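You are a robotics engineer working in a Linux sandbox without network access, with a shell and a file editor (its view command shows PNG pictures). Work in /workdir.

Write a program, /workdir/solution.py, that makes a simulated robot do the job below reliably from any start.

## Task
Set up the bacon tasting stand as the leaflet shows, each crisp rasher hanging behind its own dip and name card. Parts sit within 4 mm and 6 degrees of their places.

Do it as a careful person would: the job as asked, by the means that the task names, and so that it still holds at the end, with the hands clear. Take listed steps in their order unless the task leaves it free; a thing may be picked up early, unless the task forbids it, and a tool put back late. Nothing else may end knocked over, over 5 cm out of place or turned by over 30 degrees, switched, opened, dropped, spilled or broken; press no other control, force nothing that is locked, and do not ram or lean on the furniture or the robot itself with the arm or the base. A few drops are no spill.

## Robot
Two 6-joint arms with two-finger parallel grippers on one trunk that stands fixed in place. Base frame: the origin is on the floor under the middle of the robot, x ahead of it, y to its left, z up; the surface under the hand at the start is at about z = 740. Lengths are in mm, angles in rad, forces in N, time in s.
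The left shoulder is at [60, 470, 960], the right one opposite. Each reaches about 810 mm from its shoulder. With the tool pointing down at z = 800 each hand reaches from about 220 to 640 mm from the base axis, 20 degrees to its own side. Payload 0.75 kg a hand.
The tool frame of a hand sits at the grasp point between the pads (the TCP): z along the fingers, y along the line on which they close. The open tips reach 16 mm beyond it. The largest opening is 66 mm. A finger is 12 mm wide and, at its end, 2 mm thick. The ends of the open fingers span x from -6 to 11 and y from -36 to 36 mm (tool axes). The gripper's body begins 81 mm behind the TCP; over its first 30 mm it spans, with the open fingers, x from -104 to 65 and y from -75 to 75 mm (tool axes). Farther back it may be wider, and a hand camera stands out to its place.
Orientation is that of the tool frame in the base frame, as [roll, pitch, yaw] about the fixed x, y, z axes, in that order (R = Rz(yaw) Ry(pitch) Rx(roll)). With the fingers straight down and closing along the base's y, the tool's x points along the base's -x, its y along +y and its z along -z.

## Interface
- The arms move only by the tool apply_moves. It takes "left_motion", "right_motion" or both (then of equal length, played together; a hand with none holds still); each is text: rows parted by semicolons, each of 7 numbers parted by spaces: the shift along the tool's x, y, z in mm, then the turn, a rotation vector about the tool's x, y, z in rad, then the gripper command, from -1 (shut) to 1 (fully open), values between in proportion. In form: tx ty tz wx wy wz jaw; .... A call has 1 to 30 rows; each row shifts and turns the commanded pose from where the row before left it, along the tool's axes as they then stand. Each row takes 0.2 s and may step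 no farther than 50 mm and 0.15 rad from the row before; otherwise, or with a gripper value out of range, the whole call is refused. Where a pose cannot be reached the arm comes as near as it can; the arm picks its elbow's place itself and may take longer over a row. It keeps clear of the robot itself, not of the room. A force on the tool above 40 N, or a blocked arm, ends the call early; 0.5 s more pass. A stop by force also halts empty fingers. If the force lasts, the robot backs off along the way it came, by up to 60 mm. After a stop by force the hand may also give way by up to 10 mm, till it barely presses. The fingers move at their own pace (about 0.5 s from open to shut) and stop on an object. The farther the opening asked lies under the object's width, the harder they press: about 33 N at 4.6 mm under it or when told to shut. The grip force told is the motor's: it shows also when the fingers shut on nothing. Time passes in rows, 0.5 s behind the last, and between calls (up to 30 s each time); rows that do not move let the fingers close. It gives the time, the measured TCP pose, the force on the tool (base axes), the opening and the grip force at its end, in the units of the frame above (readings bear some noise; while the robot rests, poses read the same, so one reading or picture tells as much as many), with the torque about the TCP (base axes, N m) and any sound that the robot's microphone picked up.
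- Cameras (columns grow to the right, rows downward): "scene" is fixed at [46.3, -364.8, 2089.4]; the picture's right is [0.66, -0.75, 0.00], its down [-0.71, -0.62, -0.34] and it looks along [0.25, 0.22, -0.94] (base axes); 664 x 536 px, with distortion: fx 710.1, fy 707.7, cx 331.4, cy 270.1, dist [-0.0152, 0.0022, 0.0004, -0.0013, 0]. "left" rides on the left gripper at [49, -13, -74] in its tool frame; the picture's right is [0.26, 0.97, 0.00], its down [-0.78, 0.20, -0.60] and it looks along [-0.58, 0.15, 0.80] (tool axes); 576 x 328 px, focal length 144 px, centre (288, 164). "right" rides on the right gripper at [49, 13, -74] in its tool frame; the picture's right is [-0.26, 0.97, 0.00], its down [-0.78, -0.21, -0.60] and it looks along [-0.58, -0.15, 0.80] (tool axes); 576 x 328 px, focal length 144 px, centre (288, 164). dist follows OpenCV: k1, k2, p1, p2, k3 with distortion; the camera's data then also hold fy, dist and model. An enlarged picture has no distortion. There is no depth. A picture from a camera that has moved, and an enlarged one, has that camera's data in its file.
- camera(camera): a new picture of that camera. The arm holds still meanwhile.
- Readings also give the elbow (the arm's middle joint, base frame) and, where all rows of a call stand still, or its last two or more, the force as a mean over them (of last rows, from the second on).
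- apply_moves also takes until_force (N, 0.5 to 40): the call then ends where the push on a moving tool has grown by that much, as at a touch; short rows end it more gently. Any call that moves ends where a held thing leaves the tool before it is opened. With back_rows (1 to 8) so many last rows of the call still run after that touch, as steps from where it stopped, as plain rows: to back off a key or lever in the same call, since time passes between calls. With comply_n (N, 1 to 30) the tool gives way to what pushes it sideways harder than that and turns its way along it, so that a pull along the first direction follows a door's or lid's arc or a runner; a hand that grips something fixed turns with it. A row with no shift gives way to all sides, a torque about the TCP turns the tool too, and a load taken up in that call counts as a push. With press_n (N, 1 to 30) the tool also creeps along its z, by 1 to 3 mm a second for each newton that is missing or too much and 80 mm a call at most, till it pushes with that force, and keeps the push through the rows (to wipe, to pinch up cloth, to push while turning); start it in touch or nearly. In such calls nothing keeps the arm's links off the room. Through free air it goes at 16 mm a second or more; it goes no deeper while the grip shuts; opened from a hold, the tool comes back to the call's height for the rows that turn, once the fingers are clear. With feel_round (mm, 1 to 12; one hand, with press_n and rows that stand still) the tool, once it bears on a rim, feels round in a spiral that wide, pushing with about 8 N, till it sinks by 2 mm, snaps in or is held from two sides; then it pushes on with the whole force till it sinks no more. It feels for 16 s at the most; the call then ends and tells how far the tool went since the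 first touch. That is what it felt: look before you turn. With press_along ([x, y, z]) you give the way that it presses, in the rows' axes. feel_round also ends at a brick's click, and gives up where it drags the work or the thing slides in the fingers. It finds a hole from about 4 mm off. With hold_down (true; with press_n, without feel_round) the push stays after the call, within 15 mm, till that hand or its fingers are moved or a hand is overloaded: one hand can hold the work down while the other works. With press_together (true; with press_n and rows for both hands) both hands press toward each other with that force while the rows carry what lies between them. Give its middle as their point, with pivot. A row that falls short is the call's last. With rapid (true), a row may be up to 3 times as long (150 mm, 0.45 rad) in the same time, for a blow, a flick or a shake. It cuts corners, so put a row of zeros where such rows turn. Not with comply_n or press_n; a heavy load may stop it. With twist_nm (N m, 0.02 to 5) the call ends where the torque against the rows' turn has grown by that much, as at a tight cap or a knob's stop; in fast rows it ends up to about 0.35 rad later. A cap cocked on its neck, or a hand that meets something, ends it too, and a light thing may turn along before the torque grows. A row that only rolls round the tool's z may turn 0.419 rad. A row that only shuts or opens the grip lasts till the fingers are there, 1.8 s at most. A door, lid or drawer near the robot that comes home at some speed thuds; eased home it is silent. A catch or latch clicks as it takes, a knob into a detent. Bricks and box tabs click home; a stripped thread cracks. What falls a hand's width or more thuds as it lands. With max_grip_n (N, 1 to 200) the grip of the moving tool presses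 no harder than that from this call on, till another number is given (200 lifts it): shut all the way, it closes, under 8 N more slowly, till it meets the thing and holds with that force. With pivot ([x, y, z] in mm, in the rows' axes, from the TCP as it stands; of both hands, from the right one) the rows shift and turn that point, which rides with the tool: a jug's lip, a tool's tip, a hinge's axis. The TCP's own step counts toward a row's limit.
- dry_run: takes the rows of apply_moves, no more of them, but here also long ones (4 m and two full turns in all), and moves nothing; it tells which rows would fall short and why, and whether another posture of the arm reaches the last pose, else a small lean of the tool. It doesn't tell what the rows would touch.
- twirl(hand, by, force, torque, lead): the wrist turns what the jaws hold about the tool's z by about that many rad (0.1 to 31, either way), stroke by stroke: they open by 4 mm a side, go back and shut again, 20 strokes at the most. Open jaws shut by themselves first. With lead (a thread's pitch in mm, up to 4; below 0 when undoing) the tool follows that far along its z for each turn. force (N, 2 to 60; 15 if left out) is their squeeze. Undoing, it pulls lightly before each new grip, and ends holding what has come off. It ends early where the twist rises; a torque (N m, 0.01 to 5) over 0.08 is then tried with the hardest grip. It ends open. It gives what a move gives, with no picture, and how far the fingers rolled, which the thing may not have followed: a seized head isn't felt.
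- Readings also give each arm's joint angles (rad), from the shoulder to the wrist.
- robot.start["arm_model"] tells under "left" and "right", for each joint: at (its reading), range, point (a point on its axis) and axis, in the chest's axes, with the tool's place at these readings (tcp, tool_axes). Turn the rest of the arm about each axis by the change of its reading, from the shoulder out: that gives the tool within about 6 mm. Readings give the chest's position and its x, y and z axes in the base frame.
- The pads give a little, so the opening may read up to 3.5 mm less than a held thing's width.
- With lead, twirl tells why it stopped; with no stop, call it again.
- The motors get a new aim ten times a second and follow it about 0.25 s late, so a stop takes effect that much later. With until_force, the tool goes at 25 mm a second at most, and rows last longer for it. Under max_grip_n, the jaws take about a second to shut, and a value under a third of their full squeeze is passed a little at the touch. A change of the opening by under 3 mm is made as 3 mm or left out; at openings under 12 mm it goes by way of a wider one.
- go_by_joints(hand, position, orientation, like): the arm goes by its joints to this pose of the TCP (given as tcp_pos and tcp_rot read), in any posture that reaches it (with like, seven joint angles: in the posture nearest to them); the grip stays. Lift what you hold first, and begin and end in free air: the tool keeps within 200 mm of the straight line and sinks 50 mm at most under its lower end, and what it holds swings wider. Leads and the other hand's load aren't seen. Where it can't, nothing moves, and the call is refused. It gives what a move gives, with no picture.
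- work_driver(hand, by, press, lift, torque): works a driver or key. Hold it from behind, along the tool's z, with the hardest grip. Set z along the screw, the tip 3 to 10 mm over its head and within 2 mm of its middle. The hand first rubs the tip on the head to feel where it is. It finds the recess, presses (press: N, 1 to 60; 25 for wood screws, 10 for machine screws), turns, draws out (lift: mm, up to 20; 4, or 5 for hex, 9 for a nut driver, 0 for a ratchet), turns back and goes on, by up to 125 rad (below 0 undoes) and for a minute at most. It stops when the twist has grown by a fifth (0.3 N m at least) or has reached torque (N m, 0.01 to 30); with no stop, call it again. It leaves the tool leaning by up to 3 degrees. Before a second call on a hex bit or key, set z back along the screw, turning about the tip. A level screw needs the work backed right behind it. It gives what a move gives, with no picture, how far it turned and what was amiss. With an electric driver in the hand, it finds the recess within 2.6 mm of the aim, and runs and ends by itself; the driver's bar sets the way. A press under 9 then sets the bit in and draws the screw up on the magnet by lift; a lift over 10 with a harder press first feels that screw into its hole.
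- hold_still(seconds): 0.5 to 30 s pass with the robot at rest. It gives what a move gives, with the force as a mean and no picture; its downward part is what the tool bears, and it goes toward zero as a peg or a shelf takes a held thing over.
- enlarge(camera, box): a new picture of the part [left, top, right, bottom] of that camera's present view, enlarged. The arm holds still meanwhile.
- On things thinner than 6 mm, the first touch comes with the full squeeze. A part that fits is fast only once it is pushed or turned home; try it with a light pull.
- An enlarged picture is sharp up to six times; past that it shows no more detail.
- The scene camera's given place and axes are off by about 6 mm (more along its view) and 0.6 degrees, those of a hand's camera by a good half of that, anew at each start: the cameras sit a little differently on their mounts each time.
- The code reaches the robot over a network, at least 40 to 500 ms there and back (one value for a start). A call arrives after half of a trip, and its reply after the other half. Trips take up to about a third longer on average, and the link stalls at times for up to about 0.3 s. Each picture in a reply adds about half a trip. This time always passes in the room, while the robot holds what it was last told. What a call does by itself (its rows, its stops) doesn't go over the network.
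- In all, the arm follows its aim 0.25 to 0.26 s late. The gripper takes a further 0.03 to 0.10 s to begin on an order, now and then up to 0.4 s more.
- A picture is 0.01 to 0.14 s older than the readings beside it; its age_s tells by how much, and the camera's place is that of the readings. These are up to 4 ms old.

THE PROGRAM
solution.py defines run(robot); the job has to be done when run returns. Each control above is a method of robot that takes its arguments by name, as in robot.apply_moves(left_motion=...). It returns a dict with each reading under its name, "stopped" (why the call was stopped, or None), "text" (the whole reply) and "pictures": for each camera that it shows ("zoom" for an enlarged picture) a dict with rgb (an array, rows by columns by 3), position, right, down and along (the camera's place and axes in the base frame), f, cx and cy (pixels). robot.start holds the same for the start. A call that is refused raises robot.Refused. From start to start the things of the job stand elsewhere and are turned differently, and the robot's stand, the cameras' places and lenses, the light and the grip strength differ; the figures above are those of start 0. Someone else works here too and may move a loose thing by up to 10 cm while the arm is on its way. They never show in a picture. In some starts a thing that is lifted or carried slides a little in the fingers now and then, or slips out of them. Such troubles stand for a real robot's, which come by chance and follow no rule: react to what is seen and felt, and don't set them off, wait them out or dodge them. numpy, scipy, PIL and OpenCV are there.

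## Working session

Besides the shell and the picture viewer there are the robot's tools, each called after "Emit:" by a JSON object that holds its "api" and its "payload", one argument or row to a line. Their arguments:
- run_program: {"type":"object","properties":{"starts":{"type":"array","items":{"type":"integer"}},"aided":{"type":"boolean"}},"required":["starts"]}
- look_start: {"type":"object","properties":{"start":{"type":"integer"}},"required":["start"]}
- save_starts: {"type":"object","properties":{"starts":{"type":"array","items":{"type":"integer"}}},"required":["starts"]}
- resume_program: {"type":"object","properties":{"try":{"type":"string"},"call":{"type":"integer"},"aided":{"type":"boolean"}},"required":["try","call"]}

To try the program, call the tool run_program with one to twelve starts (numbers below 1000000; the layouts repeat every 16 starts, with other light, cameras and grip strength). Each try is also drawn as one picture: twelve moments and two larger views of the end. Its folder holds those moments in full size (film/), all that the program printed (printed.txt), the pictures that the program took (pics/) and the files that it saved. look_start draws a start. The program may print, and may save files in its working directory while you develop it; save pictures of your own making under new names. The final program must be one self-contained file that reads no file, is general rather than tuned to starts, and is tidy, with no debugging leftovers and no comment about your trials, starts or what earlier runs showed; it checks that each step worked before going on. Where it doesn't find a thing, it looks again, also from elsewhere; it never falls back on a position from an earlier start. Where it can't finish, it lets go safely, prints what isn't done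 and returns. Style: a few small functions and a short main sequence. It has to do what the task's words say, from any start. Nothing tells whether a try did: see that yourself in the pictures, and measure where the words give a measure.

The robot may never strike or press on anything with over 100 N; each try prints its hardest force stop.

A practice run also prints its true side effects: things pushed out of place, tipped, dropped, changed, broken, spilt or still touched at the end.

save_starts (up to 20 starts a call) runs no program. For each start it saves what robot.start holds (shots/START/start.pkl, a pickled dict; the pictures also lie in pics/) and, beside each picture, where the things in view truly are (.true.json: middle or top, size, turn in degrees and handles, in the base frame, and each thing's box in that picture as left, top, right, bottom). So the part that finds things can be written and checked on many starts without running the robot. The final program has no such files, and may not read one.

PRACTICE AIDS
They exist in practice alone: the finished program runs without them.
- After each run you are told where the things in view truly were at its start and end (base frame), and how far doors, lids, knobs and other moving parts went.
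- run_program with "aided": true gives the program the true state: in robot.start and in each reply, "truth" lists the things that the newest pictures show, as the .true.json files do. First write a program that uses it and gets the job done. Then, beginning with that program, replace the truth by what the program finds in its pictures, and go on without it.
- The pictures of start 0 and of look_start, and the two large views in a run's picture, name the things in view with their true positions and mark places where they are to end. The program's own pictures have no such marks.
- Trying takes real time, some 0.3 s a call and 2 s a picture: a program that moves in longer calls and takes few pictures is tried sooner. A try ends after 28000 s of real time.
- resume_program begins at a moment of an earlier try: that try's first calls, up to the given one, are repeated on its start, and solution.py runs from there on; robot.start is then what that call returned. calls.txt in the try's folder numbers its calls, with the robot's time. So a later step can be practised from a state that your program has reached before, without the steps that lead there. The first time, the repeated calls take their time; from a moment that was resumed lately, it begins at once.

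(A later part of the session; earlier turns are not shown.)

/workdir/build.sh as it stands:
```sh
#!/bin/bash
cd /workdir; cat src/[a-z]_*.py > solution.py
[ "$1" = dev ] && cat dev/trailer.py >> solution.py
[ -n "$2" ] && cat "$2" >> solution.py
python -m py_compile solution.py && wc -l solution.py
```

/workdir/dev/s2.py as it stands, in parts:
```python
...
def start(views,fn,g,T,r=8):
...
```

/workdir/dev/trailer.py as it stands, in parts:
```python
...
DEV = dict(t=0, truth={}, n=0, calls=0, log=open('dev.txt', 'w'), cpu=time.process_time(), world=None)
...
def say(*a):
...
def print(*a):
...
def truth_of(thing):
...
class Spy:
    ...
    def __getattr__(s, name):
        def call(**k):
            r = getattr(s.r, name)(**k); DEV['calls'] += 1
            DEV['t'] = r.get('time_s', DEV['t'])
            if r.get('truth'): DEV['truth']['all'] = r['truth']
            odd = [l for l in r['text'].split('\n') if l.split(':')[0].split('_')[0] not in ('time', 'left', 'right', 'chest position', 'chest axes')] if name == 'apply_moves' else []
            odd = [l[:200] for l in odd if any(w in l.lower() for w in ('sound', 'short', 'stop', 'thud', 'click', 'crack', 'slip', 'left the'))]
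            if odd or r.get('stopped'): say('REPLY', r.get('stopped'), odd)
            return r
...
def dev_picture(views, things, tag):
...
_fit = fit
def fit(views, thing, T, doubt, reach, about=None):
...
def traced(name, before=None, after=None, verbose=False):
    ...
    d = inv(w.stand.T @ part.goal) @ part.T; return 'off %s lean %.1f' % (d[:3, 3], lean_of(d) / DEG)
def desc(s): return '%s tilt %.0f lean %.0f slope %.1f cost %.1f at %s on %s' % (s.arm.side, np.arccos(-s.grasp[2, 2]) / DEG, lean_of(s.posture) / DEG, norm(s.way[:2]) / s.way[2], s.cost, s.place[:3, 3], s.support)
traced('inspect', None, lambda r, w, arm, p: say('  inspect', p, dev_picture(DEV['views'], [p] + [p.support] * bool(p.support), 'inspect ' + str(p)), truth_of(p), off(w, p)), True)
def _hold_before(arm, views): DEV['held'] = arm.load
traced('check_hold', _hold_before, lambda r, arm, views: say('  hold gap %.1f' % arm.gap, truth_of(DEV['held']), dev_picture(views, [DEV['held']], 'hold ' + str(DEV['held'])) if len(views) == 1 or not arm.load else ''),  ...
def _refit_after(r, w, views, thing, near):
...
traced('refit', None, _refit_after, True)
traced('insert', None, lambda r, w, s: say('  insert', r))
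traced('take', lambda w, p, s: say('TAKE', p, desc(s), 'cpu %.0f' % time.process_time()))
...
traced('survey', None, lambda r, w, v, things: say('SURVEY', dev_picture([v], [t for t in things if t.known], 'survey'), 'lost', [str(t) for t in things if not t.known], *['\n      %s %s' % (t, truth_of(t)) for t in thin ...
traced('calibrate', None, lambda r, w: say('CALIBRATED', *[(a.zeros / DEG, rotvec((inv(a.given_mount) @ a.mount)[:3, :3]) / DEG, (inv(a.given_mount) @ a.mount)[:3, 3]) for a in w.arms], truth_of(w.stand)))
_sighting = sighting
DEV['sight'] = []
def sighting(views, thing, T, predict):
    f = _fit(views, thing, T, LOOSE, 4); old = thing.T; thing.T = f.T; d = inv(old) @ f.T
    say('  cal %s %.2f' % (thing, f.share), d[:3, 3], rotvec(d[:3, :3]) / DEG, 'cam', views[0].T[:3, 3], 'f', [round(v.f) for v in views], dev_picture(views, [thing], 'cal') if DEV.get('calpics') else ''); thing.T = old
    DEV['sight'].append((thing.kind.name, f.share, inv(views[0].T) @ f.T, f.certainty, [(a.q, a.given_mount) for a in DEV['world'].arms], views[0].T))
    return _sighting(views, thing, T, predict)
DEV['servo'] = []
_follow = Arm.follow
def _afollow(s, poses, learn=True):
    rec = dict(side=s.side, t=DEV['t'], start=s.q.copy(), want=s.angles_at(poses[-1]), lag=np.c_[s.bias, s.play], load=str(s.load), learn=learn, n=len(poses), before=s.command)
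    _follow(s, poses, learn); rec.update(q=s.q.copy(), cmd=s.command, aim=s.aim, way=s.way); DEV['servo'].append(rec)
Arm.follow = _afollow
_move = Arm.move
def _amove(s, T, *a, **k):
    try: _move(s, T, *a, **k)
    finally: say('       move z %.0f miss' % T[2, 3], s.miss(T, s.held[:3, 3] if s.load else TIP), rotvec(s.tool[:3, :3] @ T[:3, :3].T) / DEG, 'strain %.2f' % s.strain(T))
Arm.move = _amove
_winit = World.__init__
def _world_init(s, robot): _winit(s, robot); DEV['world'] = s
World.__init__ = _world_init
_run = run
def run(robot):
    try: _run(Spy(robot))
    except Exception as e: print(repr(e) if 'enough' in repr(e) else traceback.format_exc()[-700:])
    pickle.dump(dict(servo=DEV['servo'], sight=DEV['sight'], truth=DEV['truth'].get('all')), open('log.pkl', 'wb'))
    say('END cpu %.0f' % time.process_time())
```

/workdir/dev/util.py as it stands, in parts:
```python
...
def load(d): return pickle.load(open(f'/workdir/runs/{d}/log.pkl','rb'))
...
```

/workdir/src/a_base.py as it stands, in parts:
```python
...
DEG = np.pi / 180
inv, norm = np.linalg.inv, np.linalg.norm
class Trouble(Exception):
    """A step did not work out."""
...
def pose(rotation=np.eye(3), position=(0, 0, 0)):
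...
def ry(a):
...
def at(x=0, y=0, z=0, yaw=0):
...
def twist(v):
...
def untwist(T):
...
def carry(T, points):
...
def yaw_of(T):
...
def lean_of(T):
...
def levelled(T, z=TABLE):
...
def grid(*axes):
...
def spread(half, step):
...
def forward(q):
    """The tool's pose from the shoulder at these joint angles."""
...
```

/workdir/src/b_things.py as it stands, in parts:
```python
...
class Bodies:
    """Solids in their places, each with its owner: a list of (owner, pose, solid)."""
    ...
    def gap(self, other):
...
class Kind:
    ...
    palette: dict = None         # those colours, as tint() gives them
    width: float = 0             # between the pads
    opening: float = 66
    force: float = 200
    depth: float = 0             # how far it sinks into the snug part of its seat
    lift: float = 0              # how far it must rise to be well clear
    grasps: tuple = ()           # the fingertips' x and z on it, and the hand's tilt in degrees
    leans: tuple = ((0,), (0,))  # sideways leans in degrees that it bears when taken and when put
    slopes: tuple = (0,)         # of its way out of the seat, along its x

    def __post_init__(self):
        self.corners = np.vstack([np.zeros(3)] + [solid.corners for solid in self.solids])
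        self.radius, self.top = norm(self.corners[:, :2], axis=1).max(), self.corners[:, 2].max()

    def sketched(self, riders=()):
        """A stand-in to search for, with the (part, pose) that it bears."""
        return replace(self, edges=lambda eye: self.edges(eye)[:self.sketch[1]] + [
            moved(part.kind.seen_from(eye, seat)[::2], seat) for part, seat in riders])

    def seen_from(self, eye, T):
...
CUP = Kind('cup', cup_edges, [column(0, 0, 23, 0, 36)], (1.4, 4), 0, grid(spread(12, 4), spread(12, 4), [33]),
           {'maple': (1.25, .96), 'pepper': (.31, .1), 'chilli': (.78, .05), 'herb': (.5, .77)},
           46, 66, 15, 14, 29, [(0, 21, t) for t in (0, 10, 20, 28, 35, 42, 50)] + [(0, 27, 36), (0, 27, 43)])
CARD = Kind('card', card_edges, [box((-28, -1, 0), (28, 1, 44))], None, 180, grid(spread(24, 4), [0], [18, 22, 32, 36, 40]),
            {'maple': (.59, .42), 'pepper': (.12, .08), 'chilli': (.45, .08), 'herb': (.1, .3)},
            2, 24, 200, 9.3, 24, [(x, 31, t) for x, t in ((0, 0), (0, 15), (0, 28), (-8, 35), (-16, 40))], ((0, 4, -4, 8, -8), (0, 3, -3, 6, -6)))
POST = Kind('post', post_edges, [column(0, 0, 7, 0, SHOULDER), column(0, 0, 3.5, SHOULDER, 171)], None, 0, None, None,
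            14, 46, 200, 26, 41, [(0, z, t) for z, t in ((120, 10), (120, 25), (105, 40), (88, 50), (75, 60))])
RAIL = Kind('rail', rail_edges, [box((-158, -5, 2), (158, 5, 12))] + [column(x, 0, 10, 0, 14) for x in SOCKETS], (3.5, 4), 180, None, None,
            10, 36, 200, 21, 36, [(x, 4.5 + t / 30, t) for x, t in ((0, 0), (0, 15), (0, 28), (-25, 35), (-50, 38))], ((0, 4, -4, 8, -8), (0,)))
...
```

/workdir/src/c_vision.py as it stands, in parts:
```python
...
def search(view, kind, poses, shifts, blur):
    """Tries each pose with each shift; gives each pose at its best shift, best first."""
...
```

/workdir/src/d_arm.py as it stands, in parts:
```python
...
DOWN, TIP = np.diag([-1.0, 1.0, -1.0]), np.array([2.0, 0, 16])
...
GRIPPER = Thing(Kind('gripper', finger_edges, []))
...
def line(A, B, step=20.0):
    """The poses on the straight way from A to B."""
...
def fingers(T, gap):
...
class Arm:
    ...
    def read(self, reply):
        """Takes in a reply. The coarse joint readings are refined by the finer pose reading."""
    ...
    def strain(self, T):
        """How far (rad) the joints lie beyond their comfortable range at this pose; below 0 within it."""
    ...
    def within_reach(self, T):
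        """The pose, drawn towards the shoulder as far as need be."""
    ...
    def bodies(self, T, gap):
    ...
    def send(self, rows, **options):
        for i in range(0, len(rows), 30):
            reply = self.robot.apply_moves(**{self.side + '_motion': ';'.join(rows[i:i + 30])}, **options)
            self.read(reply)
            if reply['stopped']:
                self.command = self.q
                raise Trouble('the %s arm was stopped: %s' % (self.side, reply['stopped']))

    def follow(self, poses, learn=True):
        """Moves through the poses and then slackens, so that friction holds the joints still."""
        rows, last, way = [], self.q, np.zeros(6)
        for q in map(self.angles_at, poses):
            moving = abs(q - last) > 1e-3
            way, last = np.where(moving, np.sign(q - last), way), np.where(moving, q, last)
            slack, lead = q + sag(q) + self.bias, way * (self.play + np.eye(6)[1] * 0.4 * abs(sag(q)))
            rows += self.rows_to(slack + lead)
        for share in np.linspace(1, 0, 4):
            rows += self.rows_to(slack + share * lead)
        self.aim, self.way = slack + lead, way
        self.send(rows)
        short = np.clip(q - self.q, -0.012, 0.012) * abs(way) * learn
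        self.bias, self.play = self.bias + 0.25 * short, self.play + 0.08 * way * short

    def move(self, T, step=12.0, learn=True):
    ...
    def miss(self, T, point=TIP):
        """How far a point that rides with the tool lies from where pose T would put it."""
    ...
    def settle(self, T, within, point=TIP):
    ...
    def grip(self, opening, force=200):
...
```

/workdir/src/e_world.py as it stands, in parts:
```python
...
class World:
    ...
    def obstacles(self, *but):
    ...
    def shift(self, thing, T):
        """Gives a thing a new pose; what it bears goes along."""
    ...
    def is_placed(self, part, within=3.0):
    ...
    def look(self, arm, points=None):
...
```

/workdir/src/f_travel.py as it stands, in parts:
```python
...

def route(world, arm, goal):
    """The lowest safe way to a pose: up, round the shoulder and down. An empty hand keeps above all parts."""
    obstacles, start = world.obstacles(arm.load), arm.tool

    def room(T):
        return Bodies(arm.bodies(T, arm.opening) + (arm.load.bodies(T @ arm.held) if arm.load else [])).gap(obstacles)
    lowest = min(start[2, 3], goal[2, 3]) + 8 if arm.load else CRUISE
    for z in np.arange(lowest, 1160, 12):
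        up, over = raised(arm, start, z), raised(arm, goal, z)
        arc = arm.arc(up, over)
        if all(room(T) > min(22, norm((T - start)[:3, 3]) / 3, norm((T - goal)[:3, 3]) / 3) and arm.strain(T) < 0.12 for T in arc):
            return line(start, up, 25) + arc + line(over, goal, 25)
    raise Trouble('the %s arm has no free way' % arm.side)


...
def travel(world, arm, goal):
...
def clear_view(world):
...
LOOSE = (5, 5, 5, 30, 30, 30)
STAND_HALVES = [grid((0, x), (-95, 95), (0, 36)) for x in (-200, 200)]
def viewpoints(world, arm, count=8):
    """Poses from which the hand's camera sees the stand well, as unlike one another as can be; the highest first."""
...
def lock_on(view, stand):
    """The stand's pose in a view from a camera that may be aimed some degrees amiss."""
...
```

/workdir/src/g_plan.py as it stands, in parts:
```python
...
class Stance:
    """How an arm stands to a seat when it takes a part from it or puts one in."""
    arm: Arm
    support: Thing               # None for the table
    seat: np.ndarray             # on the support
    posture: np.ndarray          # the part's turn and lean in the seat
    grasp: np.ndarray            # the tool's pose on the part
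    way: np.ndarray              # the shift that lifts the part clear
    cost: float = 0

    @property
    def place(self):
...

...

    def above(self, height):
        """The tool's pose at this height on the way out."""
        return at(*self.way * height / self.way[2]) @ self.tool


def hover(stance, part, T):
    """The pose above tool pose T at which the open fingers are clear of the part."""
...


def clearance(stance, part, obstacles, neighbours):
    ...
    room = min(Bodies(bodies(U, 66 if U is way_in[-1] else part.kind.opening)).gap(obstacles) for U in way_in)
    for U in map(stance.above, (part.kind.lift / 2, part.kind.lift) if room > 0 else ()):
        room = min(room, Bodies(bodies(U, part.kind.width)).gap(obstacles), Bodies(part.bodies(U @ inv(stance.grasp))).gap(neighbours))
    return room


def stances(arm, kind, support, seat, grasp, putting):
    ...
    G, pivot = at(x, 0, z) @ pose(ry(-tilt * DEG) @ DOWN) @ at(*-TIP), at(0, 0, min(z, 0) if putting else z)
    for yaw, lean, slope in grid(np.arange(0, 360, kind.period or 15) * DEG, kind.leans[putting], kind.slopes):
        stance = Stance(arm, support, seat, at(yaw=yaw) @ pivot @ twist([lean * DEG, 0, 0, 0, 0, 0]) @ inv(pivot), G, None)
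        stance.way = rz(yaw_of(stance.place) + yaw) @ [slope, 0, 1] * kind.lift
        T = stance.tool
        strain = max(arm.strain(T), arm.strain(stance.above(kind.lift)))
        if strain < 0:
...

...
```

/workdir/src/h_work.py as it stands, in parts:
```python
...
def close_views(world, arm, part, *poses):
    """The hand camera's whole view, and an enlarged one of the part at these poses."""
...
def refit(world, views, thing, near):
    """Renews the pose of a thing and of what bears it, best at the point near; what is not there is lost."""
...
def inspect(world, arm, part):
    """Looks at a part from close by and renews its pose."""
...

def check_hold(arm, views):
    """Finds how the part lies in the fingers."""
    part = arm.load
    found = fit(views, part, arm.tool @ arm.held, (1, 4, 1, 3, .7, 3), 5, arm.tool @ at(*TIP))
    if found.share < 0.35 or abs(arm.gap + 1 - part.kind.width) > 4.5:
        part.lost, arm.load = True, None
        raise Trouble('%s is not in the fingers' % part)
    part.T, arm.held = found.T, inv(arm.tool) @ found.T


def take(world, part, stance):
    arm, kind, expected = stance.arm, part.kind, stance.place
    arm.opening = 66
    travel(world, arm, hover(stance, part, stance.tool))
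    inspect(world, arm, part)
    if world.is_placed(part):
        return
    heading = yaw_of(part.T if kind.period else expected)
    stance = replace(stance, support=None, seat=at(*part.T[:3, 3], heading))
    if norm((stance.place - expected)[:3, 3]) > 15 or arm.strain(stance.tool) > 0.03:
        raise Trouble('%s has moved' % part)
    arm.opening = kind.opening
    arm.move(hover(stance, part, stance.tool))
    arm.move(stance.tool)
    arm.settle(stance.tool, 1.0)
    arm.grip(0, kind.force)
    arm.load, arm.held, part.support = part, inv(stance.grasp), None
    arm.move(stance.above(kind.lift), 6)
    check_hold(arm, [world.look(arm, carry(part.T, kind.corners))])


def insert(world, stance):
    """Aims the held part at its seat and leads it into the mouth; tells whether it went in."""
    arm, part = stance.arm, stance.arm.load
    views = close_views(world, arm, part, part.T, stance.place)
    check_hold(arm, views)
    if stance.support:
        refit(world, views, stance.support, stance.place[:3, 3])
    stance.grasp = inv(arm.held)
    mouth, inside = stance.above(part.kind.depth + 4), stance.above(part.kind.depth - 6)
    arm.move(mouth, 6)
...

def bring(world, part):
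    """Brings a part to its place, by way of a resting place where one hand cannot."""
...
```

View /workdir/tmp/a.png

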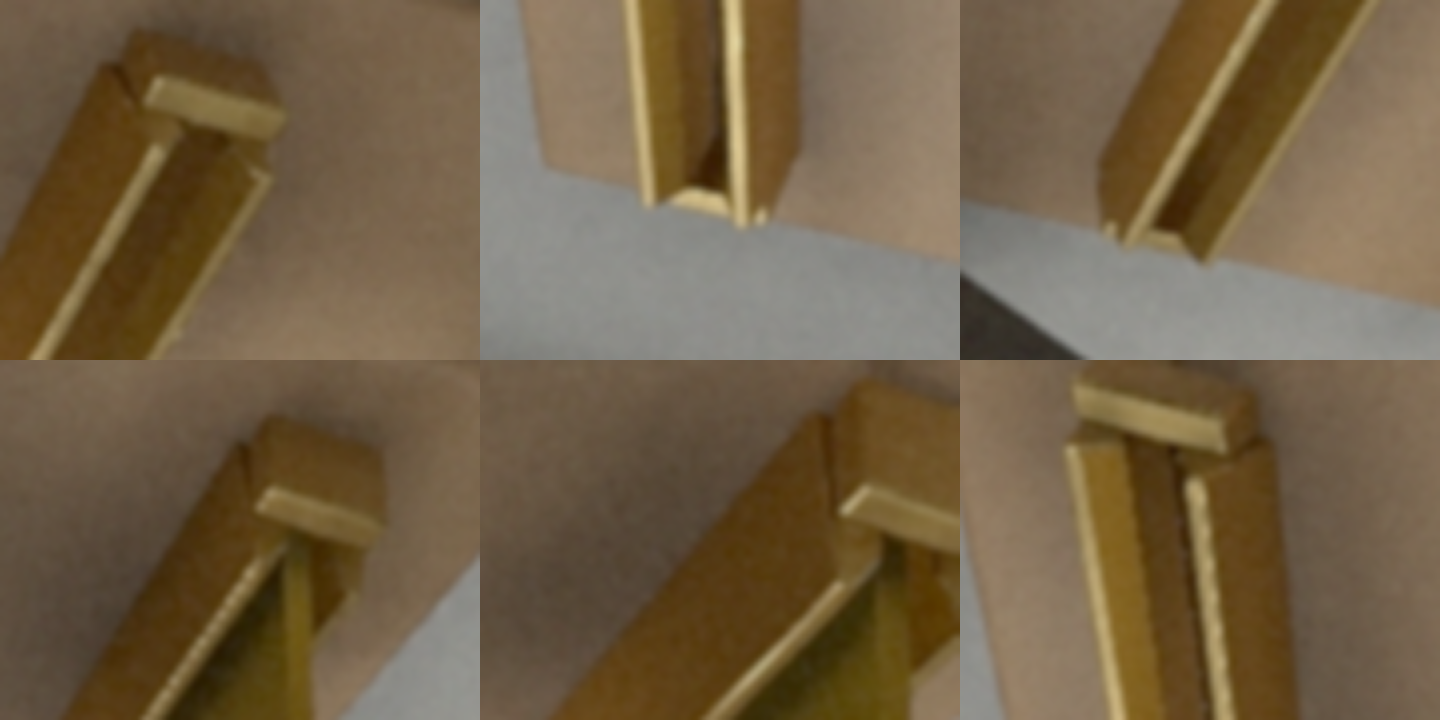

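```bash
cd /workdir; grep -h "REPLY stopped" runs/0{19,20}_start*/dev.txt | cut -c1-260; python - <<'E'
s=open('src/d_arm.py').read()
s=s.replace("self.bias + 0.25 * short, self.play + 0.08 * way * short","self.bias + 0.45 * short, self.play + 0.05 * way * short")
open('src/d_arm.py','w').write(s)

s=open('src/f_travel.py').read()
s=s.replace('''def route(world, arm, goal):''','''def room(arm, T, obstacles):
    """The gap between the obstacles and the arm, with what it holds, at tool pose T."""
    return Bodies(arm.bodies(T, max(arm.opening, arm.gap)) + (arm.load.bodies(T @ arm.held) if arm.load else [])).gap(obstacles)


def beside(world, arm, T, shifts):
    """The pose moved to the camera's side by the first of these shifts that is in reach and clear."""
    poses = [arm.within_reach(T @ at(0, -arm.sign * shift)) for shift in shifts]
    return next((U for U in poses if arm.strain(U) < 0.05 and room(arm, U, world.obstacles(arm.load)) > 6), T)


def route(world, arm, goal):''')
s=s.replace('''    obstacles, start = world.obstacles(arm.load), arm.tool

    def room(T):
        return Bodies(arm.bodies(T, arm.opening) + (arm.load.bodies(T @ arm.held) if arm.load else [])).gap(obstacles)
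''','''    obstacles, start = world.obstacles(arm.load), arm.tool
''').replace("if all(room(T) > min(22,","if all(room(arm, T, obstacles) > min(22,")
a=s.index('def sighting(')
s=s[:a]+'''def sighting(views, thing, T, predict):
    """The weighted misfit of predict(x), a thing's pose from the camera, to what the views show; none if they show little."""
    hand = thing is GRIPPER
    found = fit(views, thing, T, (1, 1, 1, 5, 5, 5) if hand else LOOSE, 1.5 if hand else 4)
    doubt = inv(found.certainty + 1e-6 * np.eye(6)) + np.diag(np.repeat([.5 * DEG, .2] if hand else [.1 * DEG, .4], 3)) ** 2
    back, weight = inv(found.T) @ views[0].T, inv(np.linalg.cholesky(doubt))
    return [lambda x: weight @ untwist(back @ predict(x))] * int(found.share > (0.8 if hand else 0.6))


class Calibration:
    """Fits the stand's pose and the errors of the cameras and arms to looks at the stand and the fingers."""
    DOUBT = np.r_[.02, 15, 15, [.01] * 3, 6, 6, 10, np.tile(np.repeat([.03, .03, .006, 4, .007, 2.5], 3), 2)]

    def __init__(self, world, scene):
        self.world, self.scene, self.rough, self.x = world, scene, levelled(world.stand.T), 0 * self.DOUBT
        self.misfits = sighting([scene], world.stand, world.stand.T, lambda x: inv(scene.T @ twist(x[3:9])) @ self.stand(x))

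    def stand(self, x):
        return self.rough @ at(x[1], x[2], 0, x[0])

    def build(self, arm, x):
        """An arm's joint zeros, camera mount and footing."""
        zeros, mount, footing = x[9:].reshape(2, 3, 6)[self.world.arms.index(arm)]
        return zeros, arm.given_mount @ twist(mount), at(*arm.shoulder) @ twist(footing)

    def see_fingers(self, arm):
        view = self.world.look(arm, carry(arm.tool, grid((-20, 20), (-55, 55), (-20, 20))))
        T = search(view, GRIPPER.kind, [arm.tool], grid(*[spread(12, 1.3)] * 3), 1)[0]
        return self.take_in(sighting([view], GRIPPER, T, lambda x: inv(self.build(arm, x)[1])))

    def see_stand(self, arm):
        T = lock_on(self.world.look(arm), self.world.stand)
        views, q = [self.world.look(arm, carry(T, half)) for half in STAND_HALVES], arm.q

        def predict(x):
            zeros, mount, footing = self.build(arm, x)
            return inv(footing @ forward(q + zeros) @ mount) @ self.stand(x)
        return self.take_in(sighting(views, self.world.stand, T, predict))

    def take_in(self, misfits, loss='soft_l1', rounds=4):
        self.misfits += misfits
        self.x = least_squares(lambda x: np.concatenate([x / self.DOUBT] + [misfit(x) for misfit in self.misfits]), self.x,
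                               x_scale=self.DOUBT, loss=loss, f_scale=2, max_nfev=rounds).x
        self.world.stand.T, self.world.scene_pose = self.stand(self.x), self.scene.T @ twist(self.x[3:9])
        for arm in self.world.arms:
            arm.zeros, arm.mount, arm.footing = self.build(arm, self.x)
        return len(misfits)


def calibrate(world):
    calibration = Calibration(world, clear_view(world))
    for arm in world.arms:
        fingers_seen, stands_seen = calibration.see_fingers(arm), 0
        for T in viewpoints(world, arm):
            travel(world, arm, T)
            fingers_seen += fingers_seen < 2 and calibration.see_fingers(arm)
            stands_seen += calibration.see_stand(arm)
        if stands_seen < 4:
            raise Trouble('the %s camera does not find the stand' % arm.side)
    calibration.take_in([], 'cauchy', 20)
    for thing in world.things[1:]:
        if not thing.support:
            world.shift(thing, levelled(world.scene_pose @ inv(calibration.scene.T) @ thing.T))
'''
open('src/f_travel.py','w').write(s)

s=open('src/b_things.py').read()
s=s.replace('''    slopes: tuple = (0,)         # of its way out of the seat, along its x
''','''    slopes: tuple = (0,)         # of its way out of the seat, along its x
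    asides: tuple = ((), ())     # sideways shifts for a good look at it when seated and when held
    corner: float = 0            # the x of the corner by which it is led in first, if any
''').replace('''((0, 4, -4, 8, -8), (0, 3, -3, 6, -6)))''','''((0, 4, -4, 8, -8), (0, 3, -3, 6, -6)),
            asides=((28, -54, 15), (-14, 16)), corner=28)''').replace('''(88, 50), (75, 60))])''','''(88, 50), (75, 60))],
            asides=((), (-24, 24)))''')
open('src/b_things.py','w').write(s)

s=open('src/g_plan.py').read()
s=s.replace('''    cost: float = 0
''','''    corner: float                # the x of the corner that goes in first, or 0
    cost: float = 0
''')
s=s.replace('''def hover(''','''    def entry(self, depth):
        """The tool's poses that lead the part in, from over the mouth. Corner first, it slides up to its end stop and is then laid level."""
        if not self.corner:
            return [self.above(depth + 4), self.above(depth - 6)]
        pivot, side = self.place @ self.posture @ at(self.corner), np.sign(self.corner)
        return [pivot @ pose(ry(side * pitch * DEG), (side * slide, 0, height)) @ inv(pivot) @ self.tool
                for slide, height, pitch in ((-3, depth + 4, 7), (-3, 2.5, 7), (2, 2.5, 7), (1.5, 1, 0))]


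def hover(''').replace('''self.way[2]) @ self.tool


    def entry''','''self.way[2]) @ self.tool

    def entry''')
s=s.replace('''    for U in map(stance.above, (part.kind.lift / 2, part.kind.lift) if room > 0 else ()):
''','''    way_out = [stance.above(part.kind.lift / 2), stance.above(part.kind.lift), stance.entry(part.kind.depth)[1]]
    for U in way_out if room > 0 else ():
''')
s=s.replace('''    for yaw, lean, slope in grid(np.arange(0, 360, kind.period or 15) * DEG, kind.leans[putting], kind.slopes):
        stance = Stance(arm, support, seat, at(yaw=yaw) @ pivot @ twist([lean * DEG, 0, 0, 0, 0, 0]) @ inv(pivot), G, None)
''','''    corners = {kind.corner * putting, -kind.corner * putting}
    for yaw, lean, slope, corner in grid(np.arange(0, 360, kind.period or 15) * DEG, kind.leans[putting], kind.slopes, corners):
        stance = Stance(arm, support, seat, at(yaw=yaw) @ pivot @ twist([lean * DEG, 0, 0, 0, 0, 0]) @ inv(pivot), G, None, corner)
''').replace("strain = max(arm.strain(T), arm.strain(stance.above(kind.lift)))","strain = max(map(arm.strain, [T, stance.above(kind.lift)] + stance.entry(kind.depth)[:2 * bool(corner)]))")
open('src/g_plan.py','w').write(s)

s=open('src/h_work.py').read()
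a=s.index('def check_hold');b=s.index('def bring(')
s=s[:a]+'''def check_hold(arm, views):
    """Finds how the part lies in the fingers: as it was taken, unless it has plainly slid."""
    part, about = arm.load, arm.tool @ at(*TIP)
    kept, slid = (fit(views, part, part.T, doubt, reach, about) for doubt, reach in (((.4, .6, .4, .8, .3, .8), 2), ((.6, 6, .6, 4, .4, 4), 7)))
    found = slid if slid.share > kept.share + 0.1 else kept
    if found.share < 0.3:
        part.lost, arm.load = True, None
        raise Trouble('%s is not in the fingers' % part)
    part.T, arm.held = found.T, inv(arm.tool) @ found.T


def take(world, part, stance):
    arm, kind, expected = stance.arm, part.kind, stance.place
    arm.opening = 66
    travel(world, arm, beside(world, arm, hover(stance, part, stance.tool), kind.asides[0]))
    inspect(world, arm, part)
    if world.is_placed(part):
        return
    spin = 0 if kind.period else yaw_of(inv(part.T) @ expected)
    stance = replace(stance, support=None, seat=part.T @ at(yaw=spin))
    if norm((stance.place - expected)[:3, 3]) > 15 or arm.strain(stance.tool) > 0.03:
        raise Trouble('%s has moved' % part)
    arm.opening = kind.opening
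    arm.move(hover(stance, part, stance.tool))
    arm.move(stance.tool)
    arm.settle(stance.tool, 1.5)
    offset = untwist(inv(stance.tool) @ arm.tool) * [0, 1, 0, 1, 0, 1]
    arm.grip(0, kind.force)
    if abs(arm.gap + 1 - kind.width) > 4.5:
        raise Trouble('the fingers did not close on %s' % part)
    arm.load, arm.held, part.support = part, inv(stance.grasp @ twist(offset)), None
    arm.move(stance.above(kind.lift), 6)


def insert(world, stance):
    """Aims the held part at its seat and leads it in; tells whether it went in."""
    arm, part = stance.arm, stance.arm.load
    views = close_views(world, arm, part, part.T, stance.place)
    check_hold(arm, views)
    if stance.support:
        refit(world, views, stance.support, stance.place[:3, 3])
    stance.grasp = inv(arm.held)
    mouth, *inside = stance.entry(part.kind.depth)
    arm.follow(line(arm.tool, at(0, 0, 4) @ mouth, 8) + [mouth])
    arm.settle(mouth, 0.9, arm.held[:3, 3])
    arm.follow([T for A, B in zip([arm.tool] + inside, inside) for T in line(A, B, 2.5)], learn=False)
    return arm.miss(inside[-1], arm.held[:3, 3])[2] < 3.5


def put(world, part, stance):
    arm, kind = stance.arm, part.kind
    stance.grasp = inv(arm.held)
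    for attempt in range(4):
        if attempt:
            arm.move(stance.above(kind.lift), 6)
        travel(world, arm, beside(world, arm, stance.above(kind.lift), kind.asides[1]))
        if insert(world, stance):
            break
    else:
        arm.move(stance.above(kind.lift), 6)
        raise Trouble('%s does not go into its seat' % part)
    arm.move(stance.above(-0.5), 4, learn=False)
    arm.load, part.T, part.support = None, stance.place, stance.support
    arm.grip(kind.opening)
    arm.move(hover(stance, part, stance.tool))
    arm.opening = 66
    arm.move(beside(world, arm, arm.tool, kind.asides[0]))
    inspect(world, arm, part)


'''+s[b:]
open('src/h_work.py','w').write(s)
t=open('dev/trailer.py').read()
t=t.replace("dev_picture(views, [DEV['held']], 'hold ' + str(DEV['held'])) if len(views) == 1 or not arm.load else ''","dev_picture(views, [DEV['held']], 'hold ' + str(DEV['held'])) if not arm.load else ''")
t=t.replace("(inv(a.given_mount) @ a.mount)[:3, 3]) for a in w.arms]","(inv(a.given_mount) @ a.mount)[:3, 3], untwist(inv(at(*a.shoulder)) @ a.footing) / np.repeat([DEG, 1], 3)) for a in w.arms]")
t=t.replace("f = _fit(views, thing, T, LOOSE, 4);","f = _fit(views, thing, T, *(((1, 1, 1, 5, 5, 5), 1.5) if thing is GRIPPER else (LOOSE, 4)));")
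t=t.replace("if odd or r.get('stopped')","odd = [l for l in odd if not l.startswith('stops so far')]\n            if odd or r.get('stopped')")
t=t.replace("'%s tilt %.0f lean %.0f slope %.1f cost %.1f at %s on %s' % (s.arm.side,","'%s corner %.0f tilt %.0f lean %.0f slope %.1f cost %.1f at %s on %s' % (s.arm.side, s.corner,")
t=t.replace("traced('insert', None, lambda r, w, s: say('  insert', r))","traced('insert', None, lambda r, w, s: say('  insert', r, s.arm.load and (s.arm.miss(s.entry(s.arm.load.kind.depth)[-1], s.arm.held[:3, 3]), truth_of(s.arm.load))))")
open('dev/trailer.py','w').write(t)
E
cat dev/t_plan.py
```

```text
 750.6 #323 REPLY stopped in row 10 (left hand): the held thing left the tool; the commanded pose is now the measured one ['stopped in row 10 (left hand): the held thing left the tool; the commanded pose is now the measured one']
 628.1 #290 REPLY stopped in row 4 (right hand): the force on the tool passed its limit at 40 N (the readings are from after the stop); the commanded pose is now the measured one ['stops so far: 1, the hardest at 40 N', 'stopped in row 4 (right hand): the forc
 969.0 #395 REPLY stopped in row 6 (right hand): the force on the tool passed its limit at 40 N (the readings are from after the stop); the commanded pose is now the measured one ['heard: thud, thud', 'stops so far: 1, the hardest at 40 N', 'stopped in row 6 (
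 370.5 #144 REPLY stopped in row 9 (left hand): the held thing left the tool; the commanded pose is now the measured one ['stopped in row 9 (left hand): the held thing left the tool; the commanded pose is now the measured one']
from s4 import *
import sys,json,os
class Rob:
    def __init__(s,k):s.start=pickle.load(open(f'../shots/{k}/start.pkl','rb'))
def world_of(k):
    w=World(Rob(k));L=truth_things(k)
    for t in w.things:
        if t.kind is LEAFLET:t.T=pickle.load(open('../tmp/leaf%d.pkl'%k,'rb'))
        else:
            u=[u for u in L if u.kind is t.kind and (u.label==t.label or t.kind is POST)][0];L.remove(u);t.T=u.T
        t.lost=False
    return w
if __name__=='__main__':
  for k in map(int,sys.argv[1:]):
    w=world_of(k);msg='';t0=time.time()
    for step in w.steps:
        queue=list(step);fails=0
        queue.sort(key=lambda p:-norm((w.stand.T@p.goal)[:2,3]-p.T[:2,3]))
        while queue and fails<6:
            p=queue.pop(0)
            try:
                m=''
                for leg in range(3):
                    a,b=Planner(w,p).first_leg();p.T,p.support=b.place,b.support
                    m+=' %s%d(%.1f+%.1f)'%(a.arm.side[0].upper(),round(np.arccos(-a.grasp[2,2])/DEG),a.cost,b.cost)
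                    if w.is_placed(p):break
                msg+=' |'+p.label[:2]+m
            except Trouble as e:msg+=' | NO '+p.label;queue.append(p);fails+=1
        msg+='\n   '
    print(k,'%.0fs'%(time.time()-t0),msg.rstrip(),flush=True)
```

```bash
cd /workdir; python - <<'E'
s=open('src/d_arm.py').read()
s=s.replace('''                self.command = self.q
''','''                self.command = self.q
                if self.load and 'left the tool' in reply['stopped']:
                    self.load.lost, self.load = True, None
''')
open('src/d_arm.py','w').write(s)
s=open('dev/t_plan.py').read()
s=s.replace("m+=' %s%d(%.1f+%.1f)'%(a.arm.side[0].upper(),round(np.arccos(-a.grasp[2,2])/DEG),a.cost,b.cost)","m+=' %s%d%s(%.0f+%.0f)'%(a.arm.side[0].upper(),round(np.arccos(-a.grasp[2,2])/DEG),''.join('~%.0f'%(lean_of(s.posture)/DEG) for s in (a,b)) if lean_of(a.posture)+lean_of(b.posture)>.01 else '',a.cost,b.cost)").replace("msg+='\\n   '","msg+=' ##'")
open('dev/t_plan.py','w').write(s)
E
cd dev; (python t_plan.py 0 1 2 3 4 5 6 7 > ../tmp/p1.txt & python t_plan.py 8 9 10 11 12 13 14 15 > ../tmp/p2.txt; wait); cat ../tmp/p1.txt ../tmp/p2.txt
```

```text
0 12s  |he L0(0+1) R0(1+0) |ch L36(2+3) |pe L20(1+1) |ma L0(0+0) ## |he R40(3+2) |ch L35(2+2) |pe L15(1+1) |ma L0(0+0) ## |se R40(1+1) |fi L10(0+0) ## | R15~4~0(3+1) ## |ma R28(4+5) |pe R15(2+3) |ch R15(1+2) |he R0(1+1) ##
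1 11s  |he L28(1+1) R0(0+0) |ch L43(2+3) |pe L36(2+2) |ma L36(2+2) ## |he L28(1+1) R0(1+0) |ch L40(2+3) |pe L28(1+1) |ma L0(1+1) ## |se R25(1+1) |fi L25(1+1) ## | R38(3+2) ## |ma R39~5~8(6+8) |pe R39(4+3) |ch R28(2+2) |he R15(1+2) ##
2 11s  |ch L36(2+3) |he L36(2+2) R0(0+0) |pe L28(1+2) |ma L0(0+0) ## |he L0(0+0) R15(1+1) |ch L35(2+2) |pe L15(1+1) |ma L0(1+0) ## |se R40(2+1) |fi L10(0+0) ## | R15(1+2) ## |ma R28~0~15(3+9) |pe R15~0~8(1+7) |ch R28(2+2) |he R0(1+2) ##
3 19s  |he L0(0+0) R0(1+0) |ch L36(2+3) |pe L28(1+2) |ma L43(3+2) ## |he R40(2+2) |ch L40(2+2) |pe L15(1+1) |ma L0(1+0) ## |se R40(1+1) |fi L10(0+0) ## | R38(4+2) ## |ma R15(1+3) |pe R0(1+1) |ch R0(1+1) |he R0(1+1) ##
4 13s  |ch L20(2+1) R0(0+0) |pe L36(2+2) |ma L10(0+1) |he R36(2+2) ## |he R40(2+2) |ch L40(2+3) |pe L28(1+1) |ma L15(1+1) ## |se R25(1+1) |fi L25(1+1) ## | R0~8~0(4+0) ## |ma R15(1+4) |pe R0(1+2) |ch R0(1+1) |he R0(1+1) ##
5 11s  |he L0(1+0) R0(0+0) |ch L36(2+3) |pe L20(1+2) |ma L10(0+0) ## |he R40(3+2) |ch L40(2+2) |pe L15(1+1) |ma L0(0+0) ## |se R25(1+1) |fi L10(0+0) ## | R35~4~0(4+2) ## |ma R39~5~8(6+8) |pe R39(4+3) |ch R28(3+2) |he R15(1+2) ##
6 18s  |he L36(2+2) R0(0+0) |ch L0(1+0) R0(0+0) |pe L0(0+0) R0(0+0) |ma R36(2+2) ## |he R35(2+2) |ch R40(3+2) |pe R40(2+2) |ma R40~4~0(5+2) ## |se R10(0+0) |fi R25(1+1) ## | R0(1+0) ## |ma R15(1+2) |pe R0(1+1) |ch R0(1+1) |he R0(1+1) ##
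7 21s  |ch L0(0+0) R0(0+0) |he L28(3+1) R0(0+0) |ma L10(1+1) |pe L28(1+2) ## |he L0(0+1) R15(1+1) |ch L40(2+3) |pe L28(1+1) |ma L0(1+1) ## |se R40(1+1) |fi L25(1+1) ## | R15(2+1) ## |ma R39~5~0(6+4) |pe R28(3+3) |ch R15(1+2) |he R0(1+1) ##
8 24s  |ma L0(0+0) R0(0+0) |ch L0(0+0) R10(0+0) |he L36(3+2) |pe L36(3+2) R0(0+0) ## |ma L40(2+3) R35~8~3(6+5) |pe R40~0~3(3+5) |ch L0(0+0) R40~0~3(3+5) |he L40(2+3) ## |fi L25(1+1) R10(0+0) |se R25(1+1) ## | R0(1+1) ## |he R15(1+2) |ch R0(1+1) |pe R0(1+1) |ma R0(1+1) ##
9 31s  |he L0(0+0) R0(0+0) |pe L36(2+2) |ch L0(0+0) R0(0+0) |ma L36(4+1) ## |he L0(1+1) R0(1+0) |ch L40(2+3) |ma L35~4~0(5+2) |pe L28(1+1) ## |se R40(1+1) |fi L25(1+1) ## | R0(1+2) ## |ma R28(3+5) |pe R15(1+3) |ch R15(1+2) |he R0(1+1) ##
10 21s  |he L20(2+1) R0(0+0) |ch L43(2+3) |ma L10(0+0) |pe R36(2+1) ## |he L35(2+1) R0(1+0) |ch L40(2+2) |pe L15(1+1) |ma L15(3+1) ## |se R50(2+2) |fi L10(0+1) ## | R35(2+2) ## |ma R39(4+6) L39(5+3) |pe R39(4+4) |ch R28(2+3) |he R15(1+3) ##
11 27s  |he L0(0+0) R0(0+0) |ch L0(1+0) R0(0+0) |ma L20(2+1) |pe L36(2+2) ## |he R40(2+2) |ch R40(2+2) |pe R28(2+2) |ma L0(0+1) ## |se R10(0+0) |fi R25(1+1) ## | R0(2+0) ## |ma R28(2+2) |pe R0(1+1) |ch R0(1+1) |he R0(1+1) ##
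12 13s  |he R20(2+1) |ch L0(1+0) R10(1+0) |pe L0(0+0) R10(1+0) |ma L36(2+2) ## |he R15(1+1) |ch R35(2+2) |pe R15(1+1) |ma L35(2+1) ## |se R10(0+0) |fi R25(1+1) ## | R0(1+0) ## |ma R15(1+3) |pe R0(1+1) |ch R0(1+1) |he R0(1+1) ##
13 21s  |ch L0(0+0) R0(0+0) |he L36(3+2) R0(0+0) |pe L36(2+2) |ma L10(0+1) ## |he L0(0+0) R0(1+0) |ch L40(2+2) |pe L28(1+1) |ma L0(1+0) ## |se R25(1+1) |fi L10(0+0) ## | R0~4~0(2+2) ## |ma R39(3+3) |ch R15(1+2) |pe R28(2+2) |he R0(1+1) ##Traceback (most recent call last):
  File "/workdir/dev/t_plan.py", line 15, in <module>
    w=world_of(k);msg='';t0=time.time()
  File "/workdir/dev/t_plan.py", line 6, in world_of
    w=World(Rob(k));L=truth_things(k)
                      ~~~~~~~~~~~~^^^
  File "/workdir/dev/s4.py", line 9, in truth_things
    tr=M[k][2];H,B,R=frames(tr);L=[TT(STAND,'',P(tr['walnut tasting stand'])),TT(HOLDER,'',H),TT(BLOCK,'',B),TT(RACK,'',R),TT(RAIL,'',P(tr['bacon rail']))]
       ~^^^
KeyError: 14
```

```bash
cd /workdir; cat > dev/only.py <<'E'

DEV['troubles']=0
_let=let_go
class Enough(Exception):pass
def let_go(w):
    DEV['troubles']+=1
    _let(w)
    if DEV['troubles']>2:raise Enough()
_do=do_step
def do_step(w,step):
    x=[t for t in w.robot.start['truth'] if 'stand' in t['name']][0]['centre'][0]
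    early=round(x) in EARLY
    DEV['troubles']=0
    if (step[0].kind in (CUP,CARD))==early:
        try:_do(w,step)
        except Enough:
            print('enough of',step[0].kind.name)
            if step[0].kind in (POST,RAIL):raise Trouble('enough')
E
python - <<'E'
import json,glob
xs={}
for k in range(16):
    try:
        t=json.load(open(glob.glob(f'/workdir/shots/{k}/pics/*scene*.true.json')[0]))
        t=t if isinstance(t,list) else t.get('things',t)
        xs[k]=[u for u in t if 'stand' in u['name']][0]
    except Exception as e:print(k,e)
print({k:(v.get('centre') or v.get('middle'))[0] for k,v in xs.items()})
E
```

```text
{0: 418.0, 1: 489.0, 2: 449.0, 3: 377.0, 4: 422.0, 5: 465.0, 6: 448.0, 7: 467.0, 8: 523.0, 9: 448.0, 10: 488.0, 11: 399.0, 12: 441.0, 13: 446.0, 14: 441.0, 15: 465.0}
```

```bash
cd /workdir; echo "EARLY=(418,489,377,523,488,399)" >> dev/only.py; ./build.sh dev dev/only.py
```

```text
1415 solution.py
```

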